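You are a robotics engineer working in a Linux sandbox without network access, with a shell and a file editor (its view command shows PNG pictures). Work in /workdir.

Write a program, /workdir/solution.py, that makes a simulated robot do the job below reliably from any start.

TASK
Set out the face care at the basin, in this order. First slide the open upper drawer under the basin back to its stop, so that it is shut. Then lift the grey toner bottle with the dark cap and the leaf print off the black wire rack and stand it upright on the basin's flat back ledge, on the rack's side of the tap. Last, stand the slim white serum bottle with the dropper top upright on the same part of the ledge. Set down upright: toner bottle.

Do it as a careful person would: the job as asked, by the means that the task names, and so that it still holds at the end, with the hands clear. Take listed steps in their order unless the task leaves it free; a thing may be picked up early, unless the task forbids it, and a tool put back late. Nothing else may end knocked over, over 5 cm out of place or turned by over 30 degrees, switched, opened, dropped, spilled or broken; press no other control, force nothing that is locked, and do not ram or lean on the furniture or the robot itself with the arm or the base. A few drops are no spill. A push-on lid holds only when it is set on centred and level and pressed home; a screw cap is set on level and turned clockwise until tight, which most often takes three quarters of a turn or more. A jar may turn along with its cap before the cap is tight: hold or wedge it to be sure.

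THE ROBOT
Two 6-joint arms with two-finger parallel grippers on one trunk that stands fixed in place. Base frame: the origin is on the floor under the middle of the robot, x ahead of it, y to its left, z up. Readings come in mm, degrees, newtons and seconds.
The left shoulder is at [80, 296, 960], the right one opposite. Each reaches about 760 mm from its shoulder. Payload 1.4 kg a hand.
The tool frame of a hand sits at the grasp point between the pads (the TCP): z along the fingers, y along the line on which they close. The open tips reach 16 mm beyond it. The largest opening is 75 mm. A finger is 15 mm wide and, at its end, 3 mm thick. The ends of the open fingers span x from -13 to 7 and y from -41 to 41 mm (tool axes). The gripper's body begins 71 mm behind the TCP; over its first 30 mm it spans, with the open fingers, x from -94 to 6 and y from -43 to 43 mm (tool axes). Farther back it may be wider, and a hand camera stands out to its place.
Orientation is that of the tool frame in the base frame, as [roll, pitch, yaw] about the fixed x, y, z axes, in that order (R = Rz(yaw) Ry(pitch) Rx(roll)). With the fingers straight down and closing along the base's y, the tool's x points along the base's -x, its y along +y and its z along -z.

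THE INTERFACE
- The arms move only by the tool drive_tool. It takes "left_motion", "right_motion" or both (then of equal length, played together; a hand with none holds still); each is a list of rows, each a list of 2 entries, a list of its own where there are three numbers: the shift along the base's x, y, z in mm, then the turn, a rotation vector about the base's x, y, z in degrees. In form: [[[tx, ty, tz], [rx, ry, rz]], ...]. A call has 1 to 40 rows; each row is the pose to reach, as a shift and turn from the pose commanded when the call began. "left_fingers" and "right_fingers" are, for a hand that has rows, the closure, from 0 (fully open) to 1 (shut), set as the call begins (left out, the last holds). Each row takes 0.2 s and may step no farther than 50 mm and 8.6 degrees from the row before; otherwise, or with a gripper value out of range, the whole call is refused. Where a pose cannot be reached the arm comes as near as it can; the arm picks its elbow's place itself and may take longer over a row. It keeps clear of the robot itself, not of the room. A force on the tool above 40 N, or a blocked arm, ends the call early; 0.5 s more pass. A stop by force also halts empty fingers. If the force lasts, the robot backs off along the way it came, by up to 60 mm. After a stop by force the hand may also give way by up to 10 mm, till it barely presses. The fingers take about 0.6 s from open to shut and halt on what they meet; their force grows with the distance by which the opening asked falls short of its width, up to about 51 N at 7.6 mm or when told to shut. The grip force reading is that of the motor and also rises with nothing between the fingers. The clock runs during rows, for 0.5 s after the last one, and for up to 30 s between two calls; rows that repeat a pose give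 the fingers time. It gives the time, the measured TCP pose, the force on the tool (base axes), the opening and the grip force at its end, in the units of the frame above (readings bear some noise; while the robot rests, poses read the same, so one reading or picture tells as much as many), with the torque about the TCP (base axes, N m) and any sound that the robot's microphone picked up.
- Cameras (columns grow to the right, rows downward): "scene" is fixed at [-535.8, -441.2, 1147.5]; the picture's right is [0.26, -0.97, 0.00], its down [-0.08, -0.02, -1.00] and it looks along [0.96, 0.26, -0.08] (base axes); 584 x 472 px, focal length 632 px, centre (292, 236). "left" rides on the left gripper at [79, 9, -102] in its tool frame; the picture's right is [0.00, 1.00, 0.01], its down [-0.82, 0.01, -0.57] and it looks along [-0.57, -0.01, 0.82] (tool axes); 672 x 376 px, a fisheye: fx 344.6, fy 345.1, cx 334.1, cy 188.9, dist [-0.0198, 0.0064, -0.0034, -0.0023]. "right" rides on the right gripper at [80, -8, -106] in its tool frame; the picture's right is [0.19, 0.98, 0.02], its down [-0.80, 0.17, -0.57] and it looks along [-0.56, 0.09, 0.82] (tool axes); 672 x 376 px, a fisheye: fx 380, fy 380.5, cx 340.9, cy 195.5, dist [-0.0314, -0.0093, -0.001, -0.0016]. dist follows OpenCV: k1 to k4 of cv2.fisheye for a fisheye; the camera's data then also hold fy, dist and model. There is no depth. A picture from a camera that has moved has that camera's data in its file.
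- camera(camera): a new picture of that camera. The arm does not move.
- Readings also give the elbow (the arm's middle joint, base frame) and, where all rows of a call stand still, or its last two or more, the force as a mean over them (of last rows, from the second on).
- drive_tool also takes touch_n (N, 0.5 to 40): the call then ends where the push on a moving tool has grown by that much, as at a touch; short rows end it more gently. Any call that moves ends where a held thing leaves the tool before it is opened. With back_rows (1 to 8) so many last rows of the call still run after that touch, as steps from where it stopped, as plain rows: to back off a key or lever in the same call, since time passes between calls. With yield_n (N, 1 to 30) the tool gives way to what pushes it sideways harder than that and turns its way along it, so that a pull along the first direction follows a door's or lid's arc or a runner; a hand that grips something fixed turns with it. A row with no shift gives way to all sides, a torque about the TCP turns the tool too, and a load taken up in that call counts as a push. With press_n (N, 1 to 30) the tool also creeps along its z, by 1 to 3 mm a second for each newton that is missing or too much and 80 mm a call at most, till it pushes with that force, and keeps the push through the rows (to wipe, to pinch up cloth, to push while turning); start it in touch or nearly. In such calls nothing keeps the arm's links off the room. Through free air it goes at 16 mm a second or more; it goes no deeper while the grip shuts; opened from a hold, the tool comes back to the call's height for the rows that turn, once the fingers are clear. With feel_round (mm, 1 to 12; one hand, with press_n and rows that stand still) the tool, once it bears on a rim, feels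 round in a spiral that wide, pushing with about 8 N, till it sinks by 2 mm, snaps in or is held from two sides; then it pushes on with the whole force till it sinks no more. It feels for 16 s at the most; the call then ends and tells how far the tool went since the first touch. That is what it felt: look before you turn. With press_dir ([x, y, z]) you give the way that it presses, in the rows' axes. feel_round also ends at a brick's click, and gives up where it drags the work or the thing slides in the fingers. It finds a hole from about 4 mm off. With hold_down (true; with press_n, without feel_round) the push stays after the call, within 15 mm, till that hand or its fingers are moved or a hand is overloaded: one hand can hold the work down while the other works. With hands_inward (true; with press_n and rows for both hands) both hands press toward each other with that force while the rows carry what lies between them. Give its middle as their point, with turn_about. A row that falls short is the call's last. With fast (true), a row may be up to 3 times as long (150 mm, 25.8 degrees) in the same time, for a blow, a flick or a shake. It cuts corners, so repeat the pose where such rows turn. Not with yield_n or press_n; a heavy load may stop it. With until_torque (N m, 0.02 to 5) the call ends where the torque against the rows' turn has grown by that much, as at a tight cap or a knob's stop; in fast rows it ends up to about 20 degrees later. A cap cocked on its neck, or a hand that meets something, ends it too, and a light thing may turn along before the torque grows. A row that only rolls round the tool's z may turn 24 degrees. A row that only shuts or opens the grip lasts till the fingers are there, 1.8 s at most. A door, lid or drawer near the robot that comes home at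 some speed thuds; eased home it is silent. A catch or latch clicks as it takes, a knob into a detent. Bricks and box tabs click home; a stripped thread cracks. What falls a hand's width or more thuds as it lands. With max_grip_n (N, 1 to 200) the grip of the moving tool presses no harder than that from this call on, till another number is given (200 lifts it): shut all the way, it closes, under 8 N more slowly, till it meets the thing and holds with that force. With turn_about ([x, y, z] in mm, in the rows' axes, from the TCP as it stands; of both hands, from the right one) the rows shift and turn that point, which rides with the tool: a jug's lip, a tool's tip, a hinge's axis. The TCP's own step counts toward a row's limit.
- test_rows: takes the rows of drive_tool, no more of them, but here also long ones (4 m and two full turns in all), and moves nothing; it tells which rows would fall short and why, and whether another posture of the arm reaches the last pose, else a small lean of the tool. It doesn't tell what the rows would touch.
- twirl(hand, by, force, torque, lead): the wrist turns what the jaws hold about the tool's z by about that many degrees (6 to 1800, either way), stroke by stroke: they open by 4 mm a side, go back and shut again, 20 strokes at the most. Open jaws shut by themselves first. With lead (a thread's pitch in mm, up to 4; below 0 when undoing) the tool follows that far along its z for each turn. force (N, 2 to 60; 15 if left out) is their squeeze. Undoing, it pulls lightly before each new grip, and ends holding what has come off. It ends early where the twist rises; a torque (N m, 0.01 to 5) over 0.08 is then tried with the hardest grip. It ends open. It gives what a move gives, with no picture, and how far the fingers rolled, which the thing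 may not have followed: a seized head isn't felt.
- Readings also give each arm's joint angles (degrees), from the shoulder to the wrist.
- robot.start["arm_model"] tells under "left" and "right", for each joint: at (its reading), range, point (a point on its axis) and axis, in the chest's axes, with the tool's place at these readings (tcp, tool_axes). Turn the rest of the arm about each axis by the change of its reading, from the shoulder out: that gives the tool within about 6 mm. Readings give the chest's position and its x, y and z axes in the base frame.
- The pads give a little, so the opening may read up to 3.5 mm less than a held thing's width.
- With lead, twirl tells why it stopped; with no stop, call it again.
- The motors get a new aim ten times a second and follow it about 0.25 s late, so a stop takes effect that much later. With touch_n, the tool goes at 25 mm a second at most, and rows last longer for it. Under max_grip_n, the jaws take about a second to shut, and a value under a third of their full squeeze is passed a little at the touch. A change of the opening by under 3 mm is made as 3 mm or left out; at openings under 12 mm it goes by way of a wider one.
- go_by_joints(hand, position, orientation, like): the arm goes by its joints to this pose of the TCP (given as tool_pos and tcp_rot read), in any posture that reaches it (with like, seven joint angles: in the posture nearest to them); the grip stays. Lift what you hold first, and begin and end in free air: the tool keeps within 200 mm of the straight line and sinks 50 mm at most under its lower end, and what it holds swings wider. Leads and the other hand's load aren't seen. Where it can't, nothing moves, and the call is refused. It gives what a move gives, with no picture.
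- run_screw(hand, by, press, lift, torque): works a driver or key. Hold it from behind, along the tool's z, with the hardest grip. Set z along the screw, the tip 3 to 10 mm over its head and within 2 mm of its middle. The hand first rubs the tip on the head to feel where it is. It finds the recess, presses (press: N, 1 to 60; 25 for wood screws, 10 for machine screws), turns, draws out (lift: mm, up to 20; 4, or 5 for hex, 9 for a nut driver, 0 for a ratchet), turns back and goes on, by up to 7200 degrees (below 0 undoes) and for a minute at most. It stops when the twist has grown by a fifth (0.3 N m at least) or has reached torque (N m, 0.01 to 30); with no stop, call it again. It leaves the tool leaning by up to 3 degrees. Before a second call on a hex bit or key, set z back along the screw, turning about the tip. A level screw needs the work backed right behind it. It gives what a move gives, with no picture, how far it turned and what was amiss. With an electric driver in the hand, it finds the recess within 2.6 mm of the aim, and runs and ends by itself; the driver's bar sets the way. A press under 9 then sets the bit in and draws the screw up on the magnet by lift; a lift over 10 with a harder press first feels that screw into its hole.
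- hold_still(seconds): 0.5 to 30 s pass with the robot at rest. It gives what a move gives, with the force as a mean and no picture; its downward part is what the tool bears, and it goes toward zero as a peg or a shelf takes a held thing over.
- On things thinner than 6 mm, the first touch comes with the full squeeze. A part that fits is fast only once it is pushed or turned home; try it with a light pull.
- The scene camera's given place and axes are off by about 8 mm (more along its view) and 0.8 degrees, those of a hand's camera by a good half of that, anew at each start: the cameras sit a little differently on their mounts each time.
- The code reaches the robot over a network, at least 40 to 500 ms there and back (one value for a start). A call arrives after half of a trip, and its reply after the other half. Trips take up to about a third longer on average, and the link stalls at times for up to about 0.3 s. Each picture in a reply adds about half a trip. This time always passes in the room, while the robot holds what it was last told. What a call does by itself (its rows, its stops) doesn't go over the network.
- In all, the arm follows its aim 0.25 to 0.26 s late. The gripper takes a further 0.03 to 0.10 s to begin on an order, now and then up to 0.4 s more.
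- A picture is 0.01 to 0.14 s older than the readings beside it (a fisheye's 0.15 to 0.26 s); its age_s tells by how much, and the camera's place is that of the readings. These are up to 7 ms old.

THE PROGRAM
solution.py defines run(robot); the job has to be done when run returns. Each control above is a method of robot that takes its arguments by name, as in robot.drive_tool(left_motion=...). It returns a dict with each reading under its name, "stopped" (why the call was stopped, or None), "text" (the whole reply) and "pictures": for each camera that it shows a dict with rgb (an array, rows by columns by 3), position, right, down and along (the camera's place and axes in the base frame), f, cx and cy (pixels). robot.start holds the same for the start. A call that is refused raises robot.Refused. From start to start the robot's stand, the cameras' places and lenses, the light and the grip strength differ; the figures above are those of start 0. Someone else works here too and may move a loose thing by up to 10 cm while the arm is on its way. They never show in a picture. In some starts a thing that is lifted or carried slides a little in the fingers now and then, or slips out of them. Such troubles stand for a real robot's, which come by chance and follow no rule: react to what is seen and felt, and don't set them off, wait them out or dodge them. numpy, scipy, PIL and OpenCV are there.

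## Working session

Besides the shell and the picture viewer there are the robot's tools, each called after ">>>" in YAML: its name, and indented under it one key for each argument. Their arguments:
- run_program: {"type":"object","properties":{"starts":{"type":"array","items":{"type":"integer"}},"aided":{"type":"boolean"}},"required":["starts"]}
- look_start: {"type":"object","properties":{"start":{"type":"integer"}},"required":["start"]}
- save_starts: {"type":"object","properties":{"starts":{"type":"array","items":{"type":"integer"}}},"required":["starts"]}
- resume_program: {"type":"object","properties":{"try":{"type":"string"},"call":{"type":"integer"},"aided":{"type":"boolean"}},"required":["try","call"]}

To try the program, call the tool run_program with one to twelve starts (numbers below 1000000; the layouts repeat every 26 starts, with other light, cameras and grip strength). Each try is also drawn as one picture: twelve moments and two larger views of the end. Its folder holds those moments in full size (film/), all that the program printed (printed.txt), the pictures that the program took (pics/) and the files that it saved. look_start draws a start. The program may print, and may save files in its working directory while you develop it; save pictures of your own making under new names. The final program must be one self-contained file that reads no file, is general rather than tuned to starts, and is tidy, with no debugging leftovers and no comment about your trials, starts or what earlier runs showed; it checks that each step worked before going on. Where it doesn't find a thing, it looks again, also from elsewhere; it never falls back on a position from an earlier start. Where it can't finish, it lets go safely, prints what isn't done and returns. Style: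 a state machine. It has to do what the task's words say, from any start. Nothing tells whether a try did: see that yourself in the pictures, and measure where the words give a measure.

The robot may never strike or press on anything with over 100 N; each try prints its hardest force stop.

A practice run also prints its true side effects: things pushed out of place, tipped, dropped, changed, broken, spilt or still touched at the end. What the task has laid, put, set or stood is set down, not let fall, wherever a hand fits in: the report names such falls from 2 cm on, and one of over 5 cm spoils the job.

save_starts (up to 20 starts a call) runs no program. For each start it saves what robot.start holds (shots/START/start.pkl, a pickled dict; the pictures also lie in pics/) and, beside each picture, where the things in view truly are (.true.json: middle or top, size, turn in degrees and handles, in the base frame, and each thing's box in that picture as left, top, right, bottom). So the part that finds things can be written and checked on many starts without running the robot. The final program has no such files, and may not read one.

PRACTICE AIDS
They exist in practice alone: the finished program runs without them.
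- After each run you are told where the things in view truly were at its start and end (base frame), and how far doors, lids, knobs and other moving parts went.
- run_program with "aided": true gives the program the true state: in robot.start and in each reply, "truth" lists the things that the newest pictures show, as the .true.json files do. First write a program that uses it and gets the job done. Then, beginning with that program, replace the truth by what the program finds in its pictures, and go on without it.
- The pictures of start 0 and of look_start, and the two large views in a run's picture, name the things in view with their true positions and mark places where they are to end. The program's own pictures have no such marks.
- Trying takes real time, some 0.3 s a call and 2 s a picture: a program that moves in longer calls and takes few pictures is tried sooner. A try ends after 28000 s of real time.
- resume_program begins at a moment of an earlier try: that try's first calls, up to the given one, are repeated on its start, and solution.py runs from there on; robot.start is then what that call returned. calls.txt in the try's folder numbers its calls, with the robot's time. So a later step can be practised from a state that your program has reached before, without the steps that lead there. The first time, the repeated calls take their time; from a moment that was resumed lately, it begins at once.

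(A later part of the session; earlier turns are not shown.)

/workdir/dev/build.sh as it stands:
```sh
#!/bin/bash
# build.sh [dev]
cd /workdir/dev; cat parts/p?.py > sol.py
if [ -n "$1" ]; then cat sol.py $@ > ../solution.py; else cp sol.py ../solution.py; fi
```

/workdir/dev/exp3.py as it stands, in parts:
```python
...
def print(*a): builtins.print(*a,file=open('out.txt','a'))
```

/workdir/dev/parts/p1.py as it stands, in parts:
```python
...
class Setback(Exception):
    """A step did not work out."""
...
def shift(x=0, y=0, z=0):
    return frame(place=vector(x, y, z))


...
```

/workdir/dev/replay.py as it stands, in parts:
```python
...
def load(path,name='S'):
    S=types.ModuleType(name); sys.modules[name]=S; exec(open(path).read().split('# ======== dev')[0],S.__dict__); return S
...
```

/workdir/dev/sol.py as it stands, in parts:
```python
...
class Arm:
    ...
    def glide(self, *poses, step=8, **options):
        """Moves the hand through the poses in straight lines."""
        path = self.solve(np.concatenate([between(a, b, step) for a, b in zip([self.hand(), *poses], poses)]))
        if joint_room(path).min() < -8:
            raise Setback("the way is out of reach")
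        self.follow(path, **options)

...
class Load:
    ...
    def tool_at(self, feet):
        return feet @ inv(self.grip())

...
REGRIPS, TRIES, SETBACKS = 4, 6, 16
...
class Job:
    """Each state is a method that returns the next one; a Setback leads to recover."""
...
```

>>> run_program:
  starts: [78,79,80,81,82,83,84,85,87,92]

```text
start 78: the program ran to its end; ended at 317 s after 119 calls; force stops 0; side effects: none; picture: runs/020_start78/film.png
truly, at the start (base frame, mm): upper vanity drawer middle [488.0, -54.0, 599.0], slid to 80.0 (shut 0.0, open 290.0); face toner bottle middle [536.0, -504.0, 1071.0], turned -159.0 degrees; basin ledge top [573.0, -417.0, 847.0], turned -139.0 degrees; face serum bottle middle [443.0, -533.0, 1073.0], turned -152.0 degrees; door handle middle [419.0, 340.0, 1017.0], turned to -0.0 degrees (shut 0.0, open 40.0); pothos vine middle [362.0, -546.0, 834.0], turned to 0.0 degrees (shut -25.0, open 25.0); travel shampoo bottle middle [525.0, -455.0, 1045.0], turned -129.0 degrees; basin plug middle [606.0, -192.0, 785.0], slid to -0.0 (shut 0.0, open 18.0); oak door middle [268.0, 580.0, 995.0], turned to 9.0 degrees (shut 0.0, open 100.0); hand cream tube middle [480.0, -291.0, 603.0], turned -140.0 degrees; self tan tube middle [288.0, -398.0, 625.0], turned -164.0 degrees; micellar water bottle middle [493.0, -524.0, 1096.0], turned -159.0 degrees; roll-on middle [522.0, -256.0, 596.0], turned -163.0 degrees; face toner bottle middle [226.0, -315.0, 621.0], turned -169.0 degrees; basin mixer collar middle [706.0, -303.0, 959.0], turned to 90.0 degrees (shut 0.0, open 90.0); pothos vine middle [364.0, -546.0, 1102.0], turned to 0.0 degrees (shut -25.0, open 25.0)
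truly, at the end (base frame, mm): upper vanity drawer middle [540.0, -114.0, 599.0], slid to -0.0 (shut 0.0, open 290.0); face toner bottle middle [610.0, -387.0, 907.0], turned -142.0 degrees; basin ledge top [573.0, -417.0, 847.0], turned -139.0 degrees; face serum bottle middle [546.0, -419.0, 909.0], turned -152.0 degrees; door handle middle [419.0, 340.0, 1017.0], turned to -0.0 degrees (shut 0.0, open 40.0); travel shampoo bottle middle [525.0, -455.0, 1045.0], turned -129.0 degrees; micellar water bottle middle [493.0, -524.0, 1096.0], turned -159.0 degrees; pothos vine middle [364.0, -546.0, 1102.0], turned to 0.0 degrees (shut -25.0, open 25.0); pothos vine middle [362.0, -546.0, 834.0], turned to 0.0 degrees (shut -25.0, open 25.0); oak door middle [268.0, 580.0, 995.0], turned to 9.0 degrees (shut 0.0, open 100.0); basin mixer collar middle [706.0, -303.0, 959.0], turned to 90.0 degrees (shut 0.0, open 90.0); basin tap lever middle [708.0, -300.0, 986.0], turned to -0.0 degrees (shut 0.0, open 25.0); basin plug middle [606.0, -192.0, 785.0], slid to -0.0 (shut 0.0, open 18.0); hair oil bottle pump middle [221.0, -498.0, 707.0], slid to -0.0 (shut 0.0, open 14.0); sea shell middle [662.0, -446.0, 1229.0], turned -178.0 degrees; votive candle middle [548.0, -565.0, 1241.0], turned 176.0 degrees
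truly, parts that move: upper vanity drawer slides from 0 (shut) to 290 (open) mm: 80 at the start, -0 to 80 on the way, -0 at the end; door handle turns from 0 (shut) to 40 (open) degrees: -0 at the start, -0 to -0 on the way, -0 at the end; pothos vine turns from -25 (shut) to 25 (open) degrees: 0 at the start, 0 to 0 on the way, 0 at the end; basin plug slides from 0 (shut) to 18 (open) mm: -0 at the start, -0 to -0 on the way, -0 at the end; oak door turns from 0 (shut) to 100 (open) degrees: 9 at the start, 9 to 9 on the way, 9 at the end; basin mixer collar turns from 0 (shut) to 90 (open) degrees: 90 at the start, 90 to 90 on the way, 90 at the end; pothos vine turns from -25 (shut) to 25 (open) degrees: 0 at the start, 0 to 0 on the way, 0 at the end; basin tap lever turns from 0 (shut) to 25 (open) degrees: -0 at the start, -0 to -0 on the way, -0 at the end
The job is done.

start 79: the program ran to its end; ended at 289 s after 124 calls; force stops 0; side effects: none; picture: runs/020_start79/film.png
truly, at the start (base frame, mm): upper vanity drawer middle [470.0, -457.0, 608.0], slid to 80.0 (shut 0.0, open 290.0); face toner bottle middle [173.0, -800.0, 1081.0], turned 154.0 degrees; basin ledge top [262.0, -767.0, 856.0], turned 174.0 degrees; face serum bottle middle [99.0, -750.0, 1083.0], turned 144.0 degrees; pothos vine middle [23.0, -700.0, 843.0], turned to 0.0 degrees (shut -25.0, open 25.0); travel shampoo bottle middle [204.0, -760.0, 1054.0], turned 130.0 degrees; basin plug middle [449.0, -638.0, 795.0], slid to -0.0 (shut 0.0, open 18.0); micellar water bottle middle [132.0, -781.0, 1102.0], turned 170.0 degrees; hair oil bottle pump middle [-37.0, -565.0, 717.0], slid to -0.0 (shut 0.0, open 14.0); self tan tube middle [82.0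, -545.0, 635.0], turned 149.0 degrees; pothos vine middle [25.0, -702.0, 1112.0], turned to 0.0 degrees (shut -25.0, open 25.0); basin mixer collar middle [436.0, -787.0, 968.0], turned to 90.0 degrees (shut 0.0, open 90.0); basin tap lever middle [439.0, -786.0, 996.0], turned to -0.0 degrees (shut 0.0, open 25.0); face cleanser bottle pump middle [-42.0, -483.0, 709.0], slid to -0.0 (shut 0.0, open 14.0); face toner bottle middle [100.0, -444.0, 631.0], turned 144.0 degrees; mascara middle [13.0, -573.0, 607.0], turned 174.0 degrees
truly, at the end (base frame, mm): upper vanity drawer middle [461.0, -537.0, 608.0], slid to -0.0 (shut 0.0, open 290.0); face toner bottle middle [311.0, -769.0, 917.0], turned 152.0 degrees; basin ledge top [262.0, -767.0, 856.0], turned 174.0 degrees; face serum bottle middle [245.0, -768.0, 919.0], turned 127.0 degrees; travel shampoo bottle middle [204.0, -760.0, 1054.0], turned 130.0 degrees; micellar water bottle middle [131.0, -781.0, 1102.0], turned 170.0 degrees; pothos vine middle [25.0, -702.0, 1112.0], turned to 0.0 degrees (shut -25.0, open 25.0); pothos vine middle [23.0, -700.0, 843.0], turned to 0.0 degrees (shut -25.0, open 25.0); basin mixer collar middle [436.0, -787.0, 968.0], turned to 90.0 degrees (shut 0.0, open 90.0); basin tap lever middle [439.0, -786.0, 996.0], turned to -0.0 degrees (shut 0.0, open 25.0); basin plug middle [449.0, -638.0, 795.0], slid to -0.0 (shut 0.0, open 18.0); hair oil bottle pump middle [-37.0, -565.0, 717.0], slid to -0.0 (shut 0.0, open 14.0); sea shell middle [319.0, -849.0, 1238.0], turned 112.0 degrees; self tan tube middle [82.0, -545.0, 635.0], turned 149.0 degrees; face cleanser bottle pump middle [-42.0, -483.0, 709.0], slid to -0.0 (shut 0.0, open 14.0); face toner bottle middle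 [100.0, -444.0, 631.0], turned 144.0 degrees
truly, parts that move: upper vanity drawer slides from 0 (shut) to 290 (open) mm: 80 at the start, -0 to 80 on the way, -0 at the end; pothos vine turns from -25 (shut) to 25 (open) degrees: 0 at the start, 0 to 0 on the way, 0 at the end; basin plug slides from 0 (shut) to 18 (open) mm: -0 at the start, -0 to -0 on the way, -0 at the end; hair oil bottle pump slides from 0 (shut) to 14 (open) mm: -0 at the start, -0 to -0 on the way, -0 at the end; pothos vine turns from -25 (shut) to 25 (open) degrees: 0 at the start, 0 to 0 on the way, 0 at the end; basin mixer collar turns from 0 (shut) to 90 (open) degrees: 90 at the start, 90 to 90 on the way, 90 at the end; basin tap lever turns from 0 (shut) to 25 (open) degrees: -0 at the start, -0 to -0 on the way, -0 at the end; face cleanser bottle pump slides from 0 (shut) to 14 (open) mm: -0 at the start, -0 to -0 on the way, -0 at the end
The job is done.

start 80: the program ran to its end; ended at 285 s after 116 calls; force stops 0; side effects: none; picture: runs/020_start80/film.png
truly, at the start (base frame, mm): upper vanity drawer middle [627.0, -63.0, 599.0], slid to 80.0 (shut 0.0, open 290.0); face toner bottle middle [654.0, -516.0, 1071.0], turned -162.0 degrees; basin ledge top [695.0, -430.0, 847.0], turned -142.0 degrees; face serum bottle middle [565.0, -535.0, 1075.0], turned -170.0 degrees; face cleanser bottle pump middle [280.0, -439.0, 700.0], slid to -0.0 (shut 0.0, open 14.0); pothos vine middle [478.0, -549.0, 834.0], turned to 0.0 degrees (shut -25.0, open 25.0); hair oil bottle pump middle [340.0, -494.0, 708.0], slid to -0.0 (shut 0.0, open 14.0); face toner bottle middle [353.0, -312.0, 625.0], turned -172.0 degrees; self tan tube middle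 [412.0, -397.0, 626.0], turned -167.0 degrees; hair mask jar middle [315.0, -371.0, 607.0], turned -172.0 degrees; door handle middle [578.0, 334.0, 1018.0], turned to -0.0 degrees (shut 0.0, open 40.0); mascara middle [382.0, -465.0, 605.0], turned -142.0 degrees; oak door middle [438.0, 581.0, 995.0], turned to 9.0 degrees (shut 0.0, open 100.0); face cleanser pump bottle middle [280.0, -444.0, 610.0], turned -172.0 degrees; travel shampoo bottle middle [649.0, -462.0, 1045.0], turned -180.0 degrees; pothos vine middle [480.0, -549.0, 1103.0], turned to 0.0 degrees (shut -25.0, open 25.0)
truly, at the end (base frame, mm): upper vanity drawer middle [677.0, -126.0, 599.0], slid to 0.1 (shut 0.0, open 290.0); face toner bottle middle [732.0, -402.0, 906.0], turned -151.0 degrees; basin ledge top [695.0, -430.0, 847.0], turned -142.0 degrees; face serum bottle middle [656.0, -446.0, 910.0], turned -127.0 degrees; travel shampoo bottle middle [649.0, -462.0, 1045.0], turned -180.0 degrees; basin tap lever middle [835.0, -320.0, 987.0], turned to -0.0 degrees (shut 0.0, open 25.0); basin mixer collar middle [834.0, -322.0, 959.0], turned to 90.0 degrees (shut 0.0, open 90.0); basin plug middle [739.0, -207.0, 786.0], slid to -0.0 (shut 0.0, open 18.0); micellar water bottle middle [611.0, -533.0, 1095.0], turned -162.0 degrees; door handle middle [578.0, 334.0, 1018.0], turned to -0.0 degrees (shut 0.0, open 40.0); pothos vine middle [480.0, -549.0, 1103.0], turned to 0.0 degrees (shut -25.0, open 25.0); oak door middle [438.0, 581.0, 995.0], turned to 9.0 degrees (shut 0.0, open 100.0); sea shell middle [802.0, -453.0, 1245.0], turned -51.0 degrees; pothos vine middle [478.0, -549.0, 834.0], turned to 0.0 degrees (shut -25.0, open 25.0); marble tumbler middle [899.0, -421.0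, 1267.0], turned 179.0 degrees; roll-on middle [706.0, -335.0, 596.0], turned -166.0 degrees
truly, parts that move: upper vanity drawer slides from 0 (shut) to 290 (open) mm: 80 at the start, 0.1 to 80 on the way, 0.1 at the end; face cleanser bottle pump slides from 0 (shut) to 14 (open) mm: -0 at the start, -0 to -0 on the way, -0 at the end; pothos vine turns from -25 (shut) to 25 (open) degrees: 0 at the start, 0 to 0 on the way, 0 at the end; hair oil bottle pump slides from 0 (shut) to 14 (open) mm: -0 at the start, -0 to -0 on the way, -0 at the end; door handle turns from 0 (shut) to 40 (open) degrees: -0 at the start, -0 to -0 on the way, -0 at the end; oak door turns from 0 (shut) to 100 (open) degrees: 9 at the start, 9 to 9 on the way, 9 at the end; pothos vine turns from -25 (shut) to 25 (open) degrees: 0 at the start, 0 to 0 on the way, 0 at the end; basin tap lever turns from 0 (shut) to 25 (open) degrees: -0 at the start, -0 to -0 on the way, -0 at the end
The job is done.

start 81: the program ran to its end; ended at 286 s after 124 calls; force stops 0; side effects: none; picture: runs/020_start81/film.png
truly, at the start (base frame, mm): upper vanity drawer middle [634.0, 84.0, 605.0], slid to 80.0 (shut 0.0, open 290.0); face toner bottle middle [713.0, -361.0, 1076.0], turned -155.0 degrees; basin ledge top [744.0, -272.0, 854.0], turned -135.0 degrees; face serum bottle middle [628.0, -390.0, 1078.0], turned -158.0 degrees; hair oil bottle pump middle [398.0, -378.0, 714.0], slid to -0.0 (shut 0.0, open 14.0); pothos vine middle [542.0, -416.0, 841.0], turned to 0.0 degrees (shut -25.0, open 25.0); face cleanser bottle pump middle [332.0, -330.0, 706.0], slid to -0.0 (shut 0.0, open 14.0); door handle middle [537.0, 472.0, 1024.0], turned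 to -0.0 degrees (shut 0.0, open 40.0); self tan tube middle [459.0, -273.0, 642.0], turned -160.0 degrees; hair mask jar middle [360.0, -259.0, 614.0], turned -165.0 degrees; hair oil pump bottle middle [399.0, -382.0, 620.0], turned -175.0 degrees; face cleanser pump bottle middle [334.0, -335.0, 616.0], turned -165.0 degrees; face toner bottle middle [390.0, -195.0, 630.0], turned -165.0 degrees; mascara middle [437.0, -344.0, 606.0], turned -135.0 degrees; pothos vine middle [544.0, -416.0, 1109.0], turned to 0.0 degrees (shut -25.0, open 25.0); hand cream tube middle [253.0, -331.0, 610.0], turned -165.0 degrees
truly, at the end (base frame, mm): upper vanity drawer middle [690.0, 28.0, 605.0], slid to -0.0 (shut 0.0, open 290.0); face toner bottle middle [761.0, -236.0, 912.0], turned -142.0 degrees; basin ledge top [744.0, -272.0, 854.0], turned -135.0 degrees; face serum bottle middle [699.0, -299.0, 914.0], turned -112.0 degrees; travel shampoo bottle middle [698.0, -311.0, 1051.0], turned -102.0 degrees; basin plug middle [761.0, -45.0, 792.0], slid to -0.0 (shut 0.0, open 18.0); basin mixer collar middle [869.0, -149.0, 966.0], turned to 90.0 degrees (shut 0.0, open 90.0); basin tap lever middle [870.0, -147.0, 993.0], turned to -0.0 degrees (shut 0.0, open 25.0); door handle middle [537.0, 472.0, 1024.0], turned to -0.0 degrees (shut 0.0, open 40.0); micellar water bottle middle [672.0, -385.0, 1101.0], turned -155.0 degrees; pothos vine middle [542.0, -416.0, 841.0], turned to 0.0 degrees (shut -25.0, open 25.0); pothos vine middle [544.0, -416.0, 1109.0], turned to 0.0 degrees (shut -25.0, open 25.0); hand cream tube middle [705.0, -216.0, 606.0], turned -136.0 degrees; sea shell middle [843.0, -280.0, 1236.0], turned 163.0 degrees; roll-on middle [746.0,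 -179.0, 596.0], turned -159.0 degrees; plasters box middle [786.0, -123.0, 599.0], turned -129.0 degrees
truly, parts that move: upper vanity drawer slides from 0 (shut) to 290 (open) mm: 80 at the start, -0 to 80 on the way, -0 at the end; hair oil bottle pump slides from 0 (shut) to 14 (open) mm: -0 at the start, -0 to -0 on the way, -0 at the end; pothos vine turns from -25 (shut) to 25 (open) degrees: 0 at the start, 0 to 0 on the way, 0 at the end; face cleanser bottle pump slides from 0 (shut) to 14 (open) mm: -0 at the start, -0 to -0 on the way, -0 at the end; door handle turns from 0 (shut) to 40 (open) degrees: -0 at the start, -0 to -0 on the way, -0 at the end; pothos vine turns from -25 (shut) to 25 (open) degrees: 0 at the start, 0 to 0 on the way, 0 at the end; basin plug slides from 0 (shut) to 18 (open) mm: -0 at the start, -0 to -0 on the way, -0 at the end; basin tap lever turns from 0 (shut) to 25 (open) degrees: -0 at the start, -0 to -0 on the way, -0 at the end
The job is done.

start 82: the program ran to its end; ended at 310 s after 136 calls; force stops 0; side effects: none; picture: runs/020_start82/film.png
truly, at the start (base frame, mm): upper vanity drawer middle [634.0, 159.0, 597.0], slid to 80.0 (shut 0.0, open 290.0); face toner bottle middle [691.0, -290.0, 1069.0], turned -158.0 degrees; basin ledge top [727.0, -203.0, 845.0], turned -138.0 degrees; face serum bottle middle [602.0, -318.0, 1069.0], turned -149.0 degrees; hair oil bottle pump middle [376.0, -291.0, 706.0], slid to -0.0 (shut 0.0, open 14.0); face cleanser bottle pump middle [312.0, -240.0, 698.0], slid to -0.0 (shut 0.0, open 14.0); pothos vine middle [518.0, -336.0, 832.0], turned to 0.0 degrees (shut -25.0, open 25.0); toothpaste tube middle [233.0, -351.0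, 626.0], turned 152.0 degrees; hair oil pump bottle middle [376.0, -296.0, 612.0], turned -178.0 degrees; face cleanser pump bottle middle [313.0, -244.0, 608.0], turned -168.0 degrees; hair mask jar middle [343.0, -170.0, 613.0], turned -168.0 degrees; pothos vine middle [520.0, -336.0, 1101.0], turned to 0.0 degrees (shut -25.0, open 25.0); mascara middle [416.0, -259.0, 603.0], turned -138.0 degrees; hand cream tube middle [233.0, -236.0, 603.0], turned -168.0 degrees; lipstick middle [286.0, -384.0, 581.0], turned -138.0 degrees; self tan tube middle [441.0, -189.0, 629.0], turned -163.0 degrees
truly, at the end (base frame, mm): upper vanity drawer middle [688.0, 99.0, 597.0], slid to -0.0 (shut 0.0, open 290.0); face toner bottle middle [708.0, -197.0, 905.0], turned -108.0 degrees; basin ledge top [727.0, -203.0, 845.0], turned -138.0 degrees; face serum bottle middle [671.0, -234.0, 904.0], turned -112.0 degrees; travel shampoo bottle middle [677.0, -241.0, 1043.0], turned -128.0 degrees; micellar water bottle middle [650.0, -313.0, 1092.0], turned -165.0 degrees; pothos vine middle [520.0, -336.0, 1101.0], turned to 0.0 degrees (shut -25.0, open 25.0); basin mixer collar middle [857.0, -86.0, 957.0], turned to 90.0 degrees (shut 0.0, open 90.0); basin tap lever middle [859.0, -84.0, 985.0], turned to -0.0 degrees (shut 0.0, open 25.0); pothos vine middle [518.0, -336.0, 832.0], turned to 0.0 degrees (shut -25.0, open 25.0); basin plug middle [755.0, 23.0, 784.0], slid to -0.0 (shut 0.0, open 18.0); sea shell middle [825.0, -215.0, 1227.0], turned 160.0 degrees; votive candle middle [704.0, -351.0, 1239.0], turned -152.0 degrees; hair oil bottle pump middle [376.0, -291.0, 706.0], slid to -0.0 (shut 0.0, open 14.0); hand cream tube middle [691.0, -146.0, 603.0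], turned -139.0 degrees; potted fern middle [782.0, -291.0, 1316.0], turned -123.0 degrees
truly, parts that move: upper vanity drawer slides from 0 (shut) to 290 (open) mm: 80 at the start, -0 to 80 on the way, -0 at the end; hair oil bottle pump slides from 0 (shut) to 14 (open) mm: -0 at the start, -0 to -0 on the way, -0 at the end; face cleanser bottle pump slides from 0 (shut) to 14 (open) mm: -0 at the start, -0 to -0 on the way, -0 at the end; pothos vine turns from -25 (shut) to 25 (open) degrees: 0 at the start, 0 to 0 on the way, 0 at the end; pothos vine turns from -25 (shut) to 25 (open) degrees: 0 at the start, 0 to 0 on the way, 0 at the end; basin plug slides from 0 (shut) to 18 (open) mm: -0 at the start, -0 to -0 on the way, -0 at the end; basin tap lever turns from 0 (shut) to 25 (open) degrees: -0 at the start, -0 to -0 on the way, -0 at the end; basin mixer collar turns from 0 (shut) to 90 (open) degrees: 90 at the start, 90 to 90 on the way, 90 at the end
The job is done.

start 83: the program ran to its end; ended at 270 s after 126 calls; force stops 0; side effects: none; picture: runs/020_start83/film.png
truly, at the start (base frame, mm): upper vanity drawer middle [487.0, -122.0, 595.0], slid to 80.0 (shut 0.0, open 290.0); face toner bottle middle [520.0, -574.0, 1066.0], turned -161.0 degrees; basin ledge top [560.0, -488.0, 844.0], turned -141.0 degrees; face serum bottle middle [431.0, -587.0, 1069.0], turned -173.0 degrees; door handle middle [432.0, 274.0, 1014.0], turned to -0.0 degrees (shut 0.0, open 40.0); basin plug middle [600.0, -264.0, 782.0], slid to -0.0 (shut 0.0, open 18.0); oak door middle [289.0, 519.0, 992.0], turned to 9.0 degrees (shut 0.0, open 100.0); travel shampoo bottle middle [514.0, -521.0, 1041.0], turned -155.0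 degrees; hand cream tube middle [470.0, -359.0, 596.0], turned -142.0 degrees; basin mixer collar middle [697.0, -379.0, 956.0], turned to 90.0 degrees (shut 0.0, open 90.0); roll-on middle [514.0, -325.0, 588.0], turned -165.0 degrees; pothos vine middle [344.0, -610.0, 831.0], turned to 0.0 degrees (shut -25.0, open 25.0); basin tap lever middle [698.0, -376.0, 983.0], turned to -0.0 degrees (shut 0.0, open 25.0); self tan tube middle [276.0, -459.0, 628.0], turned -166.0 degrees; plasters box middle [566.0, -281.0, 589.0], turned -135.0 degrees; face toner bottle middle [216.0, -374.0, 614.0], turned -171.0 degrees
truly, at the end (base frame, mm): upper vanity drawer middle [537.0, -184.0, 595.0], slid to -0.0 (shut 0.0, open 290.0); face toner bottle middle [606.0, -468.0, 902.0], turned -153.0 degrees; basin ledge top [560.0, -488.0, 844.0], turned -141.0 degrees; face serum bottle middle [555.0, -495.0, 905.0], turned 171.0 degrees; door handle middle [432.0, 274.0, 1014.0], turned to -0.0 degrees (shut 0.0, open 40.0); travel shampoo bottle middle [514.0, -521.0, 1041.0], turned -155.0 degrees; micellar water bottle middle [477.0, -593.0, 1094.0], turned -161.0 degrees; basin mixer collar middle [697.0, -379.0, 956.0], turned to 90.0 degrees (shut 0.0, open 90.0); basin plug middle [600.0, -264.0, 782.0], slid to -0.0 (shut 0.0, open 18.0); basin tap lever middle [698.0, -376.0, 983.0], turned to -0.0 degrees (shut 0.0, open 25.0); pothos vine middle [344.0, -610.0, 831.0], turned to 0.0 degrees (shut -25.0, open 25.0); oak door middle [289.0, 519.0, 992.0], turned to 9.0 degrees (shut 0.0, open 100.0); pothos vine middle [346.0, -610.0, 1099.0], turned to 0.0 degrees (shut -25.0, open 25.0); hand cream tube middle [525.0, -426.0, 596.0], turned -142.0 degrees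; sea shell middle [658.0, -506.0, 1226.0], turned 157.0 degrees; self tan tube middle [276.0, -459.0, 628.0], turned -166.0 degrees
truly, parts that move: upper vanity drawer slides from 0 (shut) to 290 (open) mm: 80 at the start, -0 to 80 on the way, -0 at the end; door handle turns from 0 (shut) to 40 (open) degrees: -0 at the start, -0 to -0 on the way, -0 at the end; basin plug slides from 0 (shut) to 18 (open) mm: -0 at the start, -0 to -0 on the way, -0 at the end; oak door turns from 0 (shut) to 100 (open) degrees: 9 at the start, 9 to 9 on the way, 9 at the end; basin mixer collar turns from 0 (shut) to 90 (open) degrees: 90 at the start, 90 to 90 on the way, 90 at the end; pothos vine turns from -25 (shut) to 25 (open) degrees: 0 at the start, 0 to 0 on the way, 0 at the end; basin tap lever turns from 0 (shut) to 25 (open) degrees: -0 at the start, -0 to -0 on the way, -0 at the end; pothos vine turns from -25 (shut) to 25 (open) degrees: 0 at the start, 0 to 0 on the way, 0 at the end
The job is done.

start 84: the program ran to its end; ended at 300 s after 130 calls; force stops 0; side effects: none; picture: runs/020_start84/film.png
truly, at the start (base frame, mm): upper vanity drawer middle [620.0, 6.0, 599.0], slid to 80.0 (shut 0.0, open 290.0); face toner bottle middle [671.0, -443.0, 1072.0], turned -158.0 degrees; basin ledge top [707.0, -357.0, 847.0], turned -138.0 degrees; face serum bottle middle [580.0, -470.0, 1074.0], turned -158.0 degrees; pothos vine middle [497.0, -487.0, 834.0], turned to 0.0 degrees (shut -25.0, open 25.0); door handle middle [549.0, 400.0, 1018.0], turned to -0.0 degrees (shut 0.0, open 40.0); hair oil bottle pump middle [356.0, -440.0, 708.0], slid to -0.0 (shut 0.0, open 14.0); face cleanser bottle pump middle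 [293.0, -388.0, 700.0], slid to -0.0 (shut 0.0, open 14.0); self tan tube middle [422.0, -339.0, 627.0], turned -163.0 degrees; face toner bottle middle [359.0, -257.0, 625.0], turned -168.0 degrees; hair mask jar middle [324.0, -318.0, 606.0], turned -168.0 degrees; mascara middle [396.0, -409.0, 605.0], turned -138.0 degrees; pothos vine middle [499.0, -487.0, 1103.0], turned to 0.0 degrees (shut -25.0, open 25.0); face cleanser pump bottle middle [294.0, -392.0, 610.0], turned -168.0 degrees; hair oil pump bottle middle [356.0, -444.0, 614.0], turned -178.0 degrees; travel shampoo bottle middle [661.0, -394.0, 1045.0], turned -132.0 degrees
truly, at the end (base frame, mm): upper vanity drawer middle [673.0, -54.0, 599.0], slid to -0.0 (shut 0.0, open 290.0); face toner bottle middle [743.0, -327.0, 908.0], turned -146.0 degrees; basin ledge top [707.0, -357.0, 847.0], turned -138.0 degrees; face serum bottle middle [692.0, -353.0, 910.0], turned -151.0 degrees; travel shampoo bottle middle [660.0, -390.0, 1045.0], turned -132.0 degrees; door handle middle [549.0, 400.0, 1018.0], turned to -0.0 degrees (shut 0.0, open 40.0); micellar water bottle middle [628.0, -464.0, 1097.0], turned -158.0 degrees; pothos vine middle [497.0, -487.0, 834.0], turned to 0.0 degrees (shut -25.0, open 25.0); pothos vine middle [499.0, -487.0, 1103.0], turned to 0.0 degrees (shut -25.0, open 25.0); basin mixer collar middle [840.0, -241.0, 959.0], turned to 90.0 degrees (shut 0.0, open 90.0); basin tap lever middle [841.0, -239.0, 987.0], turned to -0.0 degrees (shut 0.0, open 25.0); basin plug middle [739.0, -131.0, 786.0], slid to -0.0 (shut 0.0, open 18.0); hair oil bottle pump middle [356.0, -440.0, 708.0], slid to -0.0 (shut 0.0, open 14.0); oak door middle [396.0, 639.0, 995.0],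 turned to 9.0 degrees (shut 0.0, open 100.0); sea shell middle [774.0, -403.0, 1230.0], turned -169.0 degrees; self tan tube middle [422.0, -339.0, 627.0], turned -163.0 degrees
truly, parts that move: upper vanity drawer slides from 0 (shut) to 290 (open) mm: 80 at the start, -0 to 80 on the way, -0 at the end; pothos vine turns from -25 (shut) to 25 (open) degrees: 0 at the start, 0 to 0 on the way, 0 at the end; door handle turns from 0 (shut) to 40 (open) degrees: -0 at the start, -0 to -0 on the way, -0 at the end; hair oil bottle pump slides from 0 (shut) to 14 (open) mm: -0 at the start, -0 to -0 on the way, -0 at the end; face cleanser bottle pump slides from 0 (shut) to 14 (open) mm: -0 at the start, -0 to -0 on the way, -0 at the end; pothos vine turns from -25 (shut) to 25 (open) degrees: 0 at the start, 0 to 0 on the way, 0 at the end; oak door turns from 0 (shut) to 100 (open) degrees: 9 at the start, 9 to 9 on the way, 9 at the end; basin plug slides from 0 (shut) to 18 (open) mm: -0 at the start, -0 to -0 on the way, -0 at the end
The job is done.

start 85: the program ran to its end; ended at 295 s after 118 calls; force stops 0; side effects: none; picture: runs/020_start85/film.png
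truly, at the start (base frame, mm): upper vanity drawer middle [554.0, -372.0, 605.0], slid to 80.0 (shut 0.0, open 290.0); face toner bottle middle [315.0, -755.0, 1076.0], turned 163.0 degrees; basin ledge top [397.0, -710.0, 854.0], turned -177.0 degrees; face serum bottle middle [225.0, -720.0, 1077.0], turned -179.0 degrees; basin plug middle [562.0, -553.0, 792.0], slid to -0.0 (shut 0.0, open 18.0); face toner bottle middle [186.0, -416.0, 627.0], turned 153.0 degrees; oak door middle [772.0, 263.0, 1002.0], turned to 9.0 degrees (shut 0.0, open 100.0); self tan tube middle [185.0, -519.0, 636.0], turned 158.0 degrees; hair mask jar middle [121.0, -442.0, 618.0], turned 153.0 degrees; travel shampoo bottle middle [339.0, -708.0, 1052.0], turned -170.0 degrees; basin mixer collar middle [572.0, -702.0, 966.0], turned to 90.0 degrees (shut 0.0, open 90.0); hair oil bottle pump middle [70.0, -556.0, 714.0], slid to -0.0 (shut 0.0, open 14.0); basin tap lever middle [575.0, -701.0, 993.0], turned to -0.0 degrees (shut 0.0, open 25.0)
truly, at the end (base frame, mm): upper vanity drawer middle [558.0, -451.0, 605.0], slid to -0.0 (shut 0.0, open 290.0); face toner bottle middle [446.0, -708.0, 912.0], turned 179.0 degrees; basin ledge top [397.0, -710.0, 854.0], turned -177.0 degrees; face serum bottle middle [378.0, -698.0, 913.0], turned 178.0 degrees; travel shampoo bottle middle [339.0, -708.0, 1052.0], turned -170.0 degrees; basin mixer collar middle [572.0, -702.0, 966.0], turned to 90.0 degrees (shut 0.0, open 90.0); basin tap lever middle [575.0, -701.0, 993.0], turned to -0.0 degrees (shut 0.0, open 25.0); basin plug middle [562.0, -553.0, 792.0], slid to -0.0 (shut 0.0, open 18.0); micellar water bottle middle [269.0, -741.0, 1098.0], turned 179.0 degrees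; pothos vine middle [151.0, -681.0, 841.0], turned to 0.0 degrees (shut -25.0, open 25.0); pothos vine middle [152.0, -682.0, 1109.0], turned to 0.0 degrees (shut -25.0, open 25.0); sea shell middle [448.0, -794.0, 1236.0], turned 91.0 degrees; votive candle middle [342.0, -810.0, 1248.0], turned -140.0 degrees; oak door middle [772.0, 263.0, 1002.0], turned to 9.0 degrees (shut 0.0, open 100.0); face toner bottle middle [186.0, -416.0, 627.0], turned 153.0 degrees; marble tumbler middle [559.0, -831.0, 1273.0], turned 176.0 degrees
truly, parts that move: upper vanity drawer slides from 0 (shut) to 290 (open) mm: 80 at the start, -0 to 80 on the way, -0 at the end; basin plug slides from 0 (shut) to 18 (open) mm: -0 at the start, -0 to -0 on the way, -0 at the end; oak door turns from 0 (shut) to 100 (open) degrees: 9 at the start, 9 to 9 on the way, 9 at the end; basin mixer collar turns from 0 (shut) to 90 (open) degrees: 90 at the start, 90 to 90 on the way, 90 at the end; hair oil bottle pump slides from 0 (shut) to 14 (open) mm: -0 at the start, -0 to -0 on the way, -0 at the end; basin tap lever turns from 0 (shut) to 25 (open) degrees: -0 at the start, -0 to -0 on the way, -0 at the end; pothos vine turns from -25 (shut) to 25 (open) degrees: 0 at the start, 0 to 0 on the way, 0 at the end; pothos vine turns from -25 (shut) to 25 (open) degrees: 0 at the start, 0 to 0 on the way, 0 at the end
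The job is done.

start 87: the program ran to its end; ended at 357 s after 152 calls; force stops 0; side effects: none; picture: runs/020_start87/film.png
truly, at the start (base frame, mm): upper vanity drawer middle [687.0, 90.0, 595.0], slid to 80.0 (shut 0.0, open 290.0); face toner bottle middle [777.0, -354.0, 1068.0], turned -154.0 degrees; basin ledge top [806.0, -264.0, 843.0], turned -134.0 degrees; face serum bottle middle [690.0, -379.0, 1066.0], turned -152.0 degrees; face cleanser bottle pump middle [395.0, -331.0, 695.0], slid to -0.0 (shut 0.0, open 14.0); hair oil bottle pump middle [462.0, -377.0, 703.0], slid to -0.0 (shut 0.0, open 14.0); pothos vine middle [607.0, -412.0, 830.0], turned to 0.0 degrees (shut -25.0, open 25.0); hair mask jar middle [421.0, -259.0, 608.0], turned -164.0 degrees; door handle middle [582.0, 476.0, 1013.0], turned to -0.0 degrees (shut 0.0, open 40.0); face cleanser pump bottle middle [397.0, -335.0, 606.0], turned -164.0 degrees; hair oil pump bottle middle [463.0, -381.0, 610.0], turned -174.0 degrees; self tan tube middle [520.0, -270.0, 626.0], turned -159.0 degrees; mascara middle [500.0, -342.0, 602.0], turned -134.0 degrees; hand cream tube middle [316.0, -333.0, 599.0], turned -164.0 degrees; face toner bottle middle [450.0, -194.0, 610.0], turned -164.0 degrees; night cream jar middle [347.0, -282.0, 575.0], turned -134.0 degrees
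truly, at the end (base frame, mm): upper vanity drawer middle [745.0, 35.0, 595.0], slid to 0.0 (shut 0.0, open 290.0); face toner bottle middle [769.0, -305.0, 904.0], turned -128.0 degrees; basin ledge top [806.0, -264.0, 843.0], turned -134.0 degrees; face serum bottle middle [772.0, -259.0, 902.0], turned -98.0 degrees; travel shampoo bottle middle [770.0, -306.0, 1041.0], turned -135.0 degrees; micellar water bottle middle [731.0, -399.0, 1087.0], turned -154.0 degrees; pothos vine middle [607.0, -412.0, 830.0], turned to 0.0 degrees (shut -25.0, open 25.0); pothos vine middle [609.0, -412.0, 1098.0], turned to 0.0 degrees (shut -25.0, open 25.0); basin mixer collar middle [928.0, -137.0, 955.0], turned to 90.0 degrees (shut 0.0, open 90.0); basin plug middle [818.0, -36.0, 781.0], slid to -0.0 (shut 0.0, open 18.0); basin tap lever middle [929.0, -135.0, 982.0], turned to -0.0 degrees (shut 0.0, open 25.0); door handle middle [582.0, 476.0, 1013.0], turned to -0.0 degrees (shut 0.0, open 40.0); hair oil bottle pump middle [462.0, -377.0, 703.0], slid to -0.0 (shut 0.0, open 14.0); sea shell middle [905.0, -268.0, 1225.0], turned 164.0 degrees; self tan tube middle [520.0, -270.0, 626.0], turned -159.0 degrees; hand cream tube middle [763.0, -206.0, 595.0], turned -135.0 degrees
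truly, parts that move: upper vanity drawer slides from 0 (shut) to 290 (open) mm: 80 at the start, 0 to 80 on the way, 0 at the end; face cleanser bottle pump slides from 0 (shut) to 14 (open) mm: -0 at the start, -0 to -0 on the way, -0 at the end; hair oil bottle pump slides from 0 (shut) to 14 (open) mm: -0 at the start, -0 to -0 on the way, -0 at the end; pothos vine turns from -25 (shut) to 25 (open) degrees: 0 at the start, 0 to 0 on the way, 0 at the end; door handle turns from 0 (shut) to 40 (open) degrees: -0 at the start, -0 to -0 on the way, -0 at the end; pothos vine turns from -25 (shut) to 25 (open) degrees: 0 at the start, 0 to 0 on the way, 0 at the end; pothos vine turns from -25 (shut) to 25 (open) degrees: 0 at the start, 0 to 0 on the way, 0 at the end; pothos vine turns from -25 (shut) to 25 (open) degrees: -0 at the start, -0 to -0 on the way, -0 at the end
The job is done.

start 92: the program ran to its end; ended at 318 s after 128 calls; force stops 0; side effects: none; picture: runs/020_start92/film.png
truly, at the start (base frame, mm): upper vanity drawer middle [649.0, -98.0, 608.0], slid to 80.0 (shut 0.0, open 290.0); face toner bottle middle [703.0, -546.0, 1079.0], turned -156.0 degrees; basin ledge top [738.0, -460.0, 856.0], turned -138.0 degrees; face serum bottle middle [609.0, -571.0, 1080.0], turned -169.0 degrees; face cleanser bottle pump middle [323.0, -492.0, 708.0], slid to -0.0 (shut 0.0, open 14.0); face toner bottle middle [389.0, -361.0, 629.0], turned -168.0 degrees; oak door middle [425.0, 535.0, 1004.0], turned to 9.0 degrees (shut 0.0, open 100.0); hair oil bottle pump middle [386.0, -544.0, 716.0], slid to -0.0 (shut 0.0, open 14.0); self tan tube middle [452.0, -443.0, 643.0], turned -163.0 degrees; hair mask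 jar middle [354.0, -423.0, 614.0], turned -168.0 degrees; door handle middle [578.0, 296.0, 1026.0], turned to -0.0 degrees (shut 0.0, open 40.0); pothos vine middle [527.0, -591.0, 843.0], turned to 0.0 degrees (shut -25.0, open 25.0); face cleanser pump bottle middle [324.0, -497.0, 619.0], turned -168.0 degrees; mascara middle [426.0, -513.0, 612.0], turned -138.0 degrees; night cream jar middle [278.0, -439.0, 586.0], turned -138.0 degrees; hair oil pump bottle middle [386.0, -548.0, 623.0], turned -178.0 degrees
truly, at the end (base frame, mm): upper vanity drawer middle [702.0, -157.0, 608.0], slid to -0.0 (shut 0.0, open 290.0); face toner bottle middle [759.0, -428.0, 915.0], turned -157.0 degrees; basin ledge top [738.0, -460.0, 856.0], turned -138.0 degrees; face serum bottle middle [691.0, -484.0, 916.0], turned -131.0 degrees; travel shampoo bottle middle [693.0, -499.0, 1054.0], turned -149.0 degrees; micellar water bottle middle [658.0, -571.0, 1100.0], turned 179.0 degrees; pothos vine middle [527.0, -591.0, 843.0], turned to 0.0 degrees (shut -25.0, open 25.0); pothos vine middle [529.0, -591.0, 1111.0], turned to 0.0 degrees (shut -25.0, open 25.0); basin mixer collar middle [870.0, -345.0, 968.0], turned to 90.0 degrees (shut 0.0, open 90.0); basin tap lever middle [871.0, -343.0, 995.0], turned to -0.0 degrees (shut 0.0, open 25.0); basin plug middle [769.0, -235.0, 794.0], slid to -0.0 (shut 0.0, open 18.0); oak door middle [425.0, 535.0, 1004.0], turned to 9.0 degrees (shut 0.0, open 100.0); door handle middle [578.0, 296.0, 1026.0], turned to -0.0 degrees (shut 0.0, open 40.0); hair oil bottle pump middle [386.0, -544.0, 716.0], slid to -0.0 (shut 0.0, open 14.0); self tan tube middle [452.0, -443.0, 643.0], turned -163.0 degrees; hand cream tube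 middle [699.0, -399.0, 612.0], turned -140.0 degrees
truly, parts that move: upper vanity drawer slides from 0 (shut) to 290 (open) mm: 80 at the start, -0 to 80 on the way, -0 at the end; face cleanser bottle pump slides from 0 (shut) to 14 (open) mm: -0 at the start, -0 to -0 on the way, -0 at the end; oak door turns from 0 (shut) to 100 (open) degrees: 9 at the start, 9 to 9 on the way, 9 at the end; hair oil bottle pump slides from 0 (shut) to 14 (open) mm: -0 at the start, -0 to -0 on the way, -0 at the end; door handle turns from 0 (shut) to 40 (open) degrees: -0 at the start, -0 to -0 on the way, -0 at the end; pothos vine turns from -25 (shut) to 25 (open) degrees: 0 at the start, 0 to 0 on the way, 0 at the end; pothos vine turns from -25 (shut) to 25 (open) degrees: 0 at the start, 0 to 0 on the way, 0 at the end; basin plug slides from 0 (shut) to 18 (open) mm: -0 at the start, -0 to -0 on the way, -0 at the end
The job is done.
```

```bash
cd /workdir/dev && cat > chk.py <<'E'
import sys,numpy as np
for l in sys.stdin:
    s,lx,ly,lz,yaw,*v=map(float,l.split()); y=np.radians(yaw); R=np.array([[np.cos(y),-np.sin(y)],[np.sin(y),np.cos(y)]]); o=[]
    for n,c,r in (('toner',v[:3],20.5),('serum',v[3:],13.5)):
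        p=np.subtract(c[:2],(lx,ly))@R; o.append(f'{n} rim margin {min(80-abs(p[0]),45-abs(p[1]))-r:.0f}, middle {c[2]-lz:.0f} up')
    print(int(s),*o,sep=' | ')
E
python3 chk.py <<'E'
78 573 -417 847 -139 610 -387 907 546 -419 909
79 262 -767 856 174 311 -769 917 245 -768 919
80 695 -430 847 -142 732 -402 906 656 -446 910
81 744 -272 854 -135 761 -236 912 699 -299 914
82 727 -203 845 -138 708 -197 905 671 -234 904
83 560 -488 844 -141 606 -468 902 555 -495 905
84 707 -357 847 -138 743 -327 908 692 -353 910
85 397 -710 854 -177 446 -708 912 378 -698 913
87 806 -264 843 -134 769 -305 904 772 -259 902
92 738 -460 856 -138 759 -428 915 691 -484 916
E
cat > fault.py <<'E'

_c=[0]
def _carry(self):
    _c[0]+=1
    if _c[0]==4: self.arm.glide(*self.load.tool_at(np.array(self.way[:-1]+[shift(z=30)@self.way[-1]])), step=10)
    raise Setback('forced')
Job.carry=_carry
_lift=Job.lift
def _l(self):
    if _c[0]>=4: self.setbacks=SETBACKS; raise Setback('forced')
    return _lift(self)
Job.lift=_l
E
./build.sh tail.py fault.py
```

```text
78 | toner rim margin 12, middle 60 up | serum rim margin 15, middle 62 up
79 | toner rim margin 11, middle 61 up | serum rim margin 29, middle 63 up
80 | toner rim margin 13, middle 59 up | serum rim margin 20, middle 63 up
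81 | toner rim margin 11, middle 58 up | serum rim margin 16, middle 60 up
82 | toner rim margin 7, middle 60 up | serum rim margin 4, middle 59 up
83 | toner rim margin 11, middle 58 up | serum rim margin 29, middle 61 up
84 | toner rim margin 13, middle 61 up | serum rim margin 18, middle 63 up
85 | toner rim margin 10, middle 58 up | serum rim margin 19, middle 59 up
87 | toner rim margin 4, middle 61 up | serum rim margin 4, middle 59 up
92 | toner rim margin 15, middle 59 up | serum rim margin 16, middle 60 up
```

View /workdir/runs/020_start87/film.png

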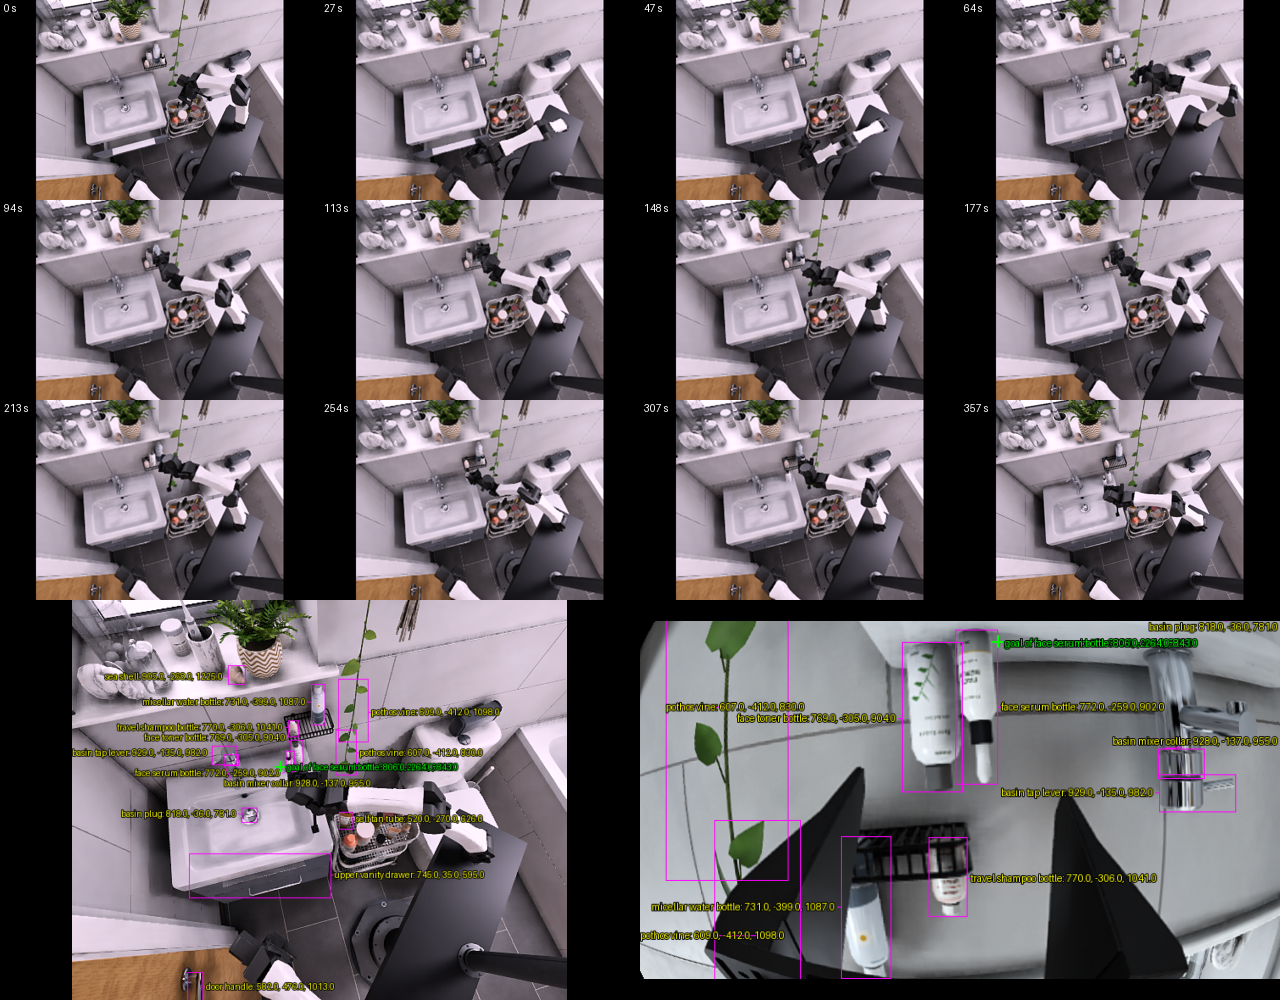

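>>> run_program:
  starts: [57]
  aided: true

```text
start 57: the program ran to its end; ended at 303 s after 147 calls; force stops 0; side effects: none; picture: runs/021_start57/film.png
truly, at the start (base frame, mm): upper vanity drawer middle [487.0, -122.0, 595.0], slid to 80.0 (shut 0.0, open 290.0); face toner bottle middle [520.0, -574.0, 1066.0], turned -161.0 degrees; basin ledge top [560.0, -488.0, 844.0], turned -141.0 degrees; face serum bottle middle [431.0, -587.0, 1069.0], turned -173.0 degrees; door handle middle [432.0, 274.0, 1014.0], turned to -0.0 degrees (shut 0.0, open 40.0); basin plug middle [600.0, -264.0, 782.0], slid to -0.0 (shut 0.0, open 18.0); oak door middle [289.0, 519.0, 992.0], turned to 9.0 degrees (shut 0.0, open 100.0); travel shampoo bottle middle [514.0, -521.0, 1041.0], turned -155.0 degrees; hand cream tube middle [470.0, -359.0, 596.0], turned -142.0 degrees; basin mixer collar middle [697.0, -379.0, 956.0], turned to 90.0 degrees (shut 0.0, open 90.0); pothos vine middle [344.0, -610.0, 831.0], turned to 0.0 degrees (shut -25.0, open 25.0); roll-on middle [514.0, -325.0, 588.0], turned -165.0 degrees; basin tap lever middle [698.0, -376.0, 983.0], turned to -0.0 degrees (shut 0.0, open 25.0); self tan tube middle [276.0, -459.0, 628.0], turned -166.0 degrees; plasters box middle [566.0, -281.0, 589.0], turned -135.0 degrees; face toner bottle middle [216.0, -374.0, 614.0], turned -171.0 degrees
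truly, at the end (base frame, mm): upper vanity drawer middle [537.0, -184.0, 595.0], slid to 0.0 (shut 0.0, open 290.0); face toner bottle middle [609.0, -470.0, 902.0], turned -158.0 degrees; basin ledge top [560.0, -488.0, 844.0], turned -141.0 degrees; face serum bottle middle [431.0, -587.0, 1069.0], turned -173.0 degrees; door handle middle [432.0, 274.0, 1014.0], turned to -0.0 degrees (shut 0.0, open 40.0); travel shampoo bottle middle [514.0, -521.0, 1041.0], turned -155.0 degrees; micellar water bottle middle [477.0, -593.0, 1094.0], turned -161.0 degrees; pothos vine middle [346.0, -610.0, 1099.0], turned to 0.0 degrees (shut -25.0, open 25.0); oak door middle [289.0, 519.0, 992.0], turned to 9.0 degrees (shut 0.0, open 100.0); sea shell middle [658.0, -506.0, 1226.0], turned 157.0 degrees; votive candle middle [539.0, -614.0, 1237.0], turned -111.0 degrees; basin tap lever middle [698.0, -376.0, 983.0], turned to -0.0 degrees (shut 0.0, open 25.0); basin mixer collar middle [697.0, -379.0, 956.0], turned to 90.0 degrees (shut 0.0, open 90.0); pothos vine middle [351.0, -607.0, 1331.0], turned to -0.0 degrees (shut -25.0, open 25.0); marble tumbler middle [742.0, -490.0, 1263.0], turned -138.0 degrees; electric toothbrush middle [754.0, -484.0, 1324.0], turned -138.0 degrees
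truly, parts that move: upper vanity drawer slides from 0 (shut) to 290 (open) mm: 80 at the start, -0 to 80 on the way, 0 at the end; door handle turns from 0 (shut) to 40 (open) degrees: -0 at the start, -0 to -0 on the way, -0 at the end; basin plug slides from 0 (shut) to 18 (open) mm: -0 at the start, -0 to -0 on the way, -0 at the end; oak door turns from 0 (shut) to 100 (open) degrees: 9 at the start, 9 to 9 on the way, 9 at the end; basin mixer collar turns from 0 (shut) to 90 (open) degrees: 90 at the start, 90 to 90 on the way, 90 at the end; pothos vine turns from -25 (shut) to 25 (open) degrees: 0 at the start, 0 to 0 on the way, 0 at the end; basin tap lever turns from 0 (shut) to 25 (open) degrees: -0 at the start, -0 to -0 on the way, -0 at the end; pothos vine turns from -25 (shut) to 25 (open) degrees: 0 at the start, 0 to 0 on the way, 0 at the end
_carry: forced
_carry: forced
_carry: forced
_carry: forced
_l: forced
_l: forced
_l: forced
_l: forced
_l: forced
_l: forced
set_down: nothing bears the toner
Not done: standing the toner on the ledge, standing the serum on the ledge
```

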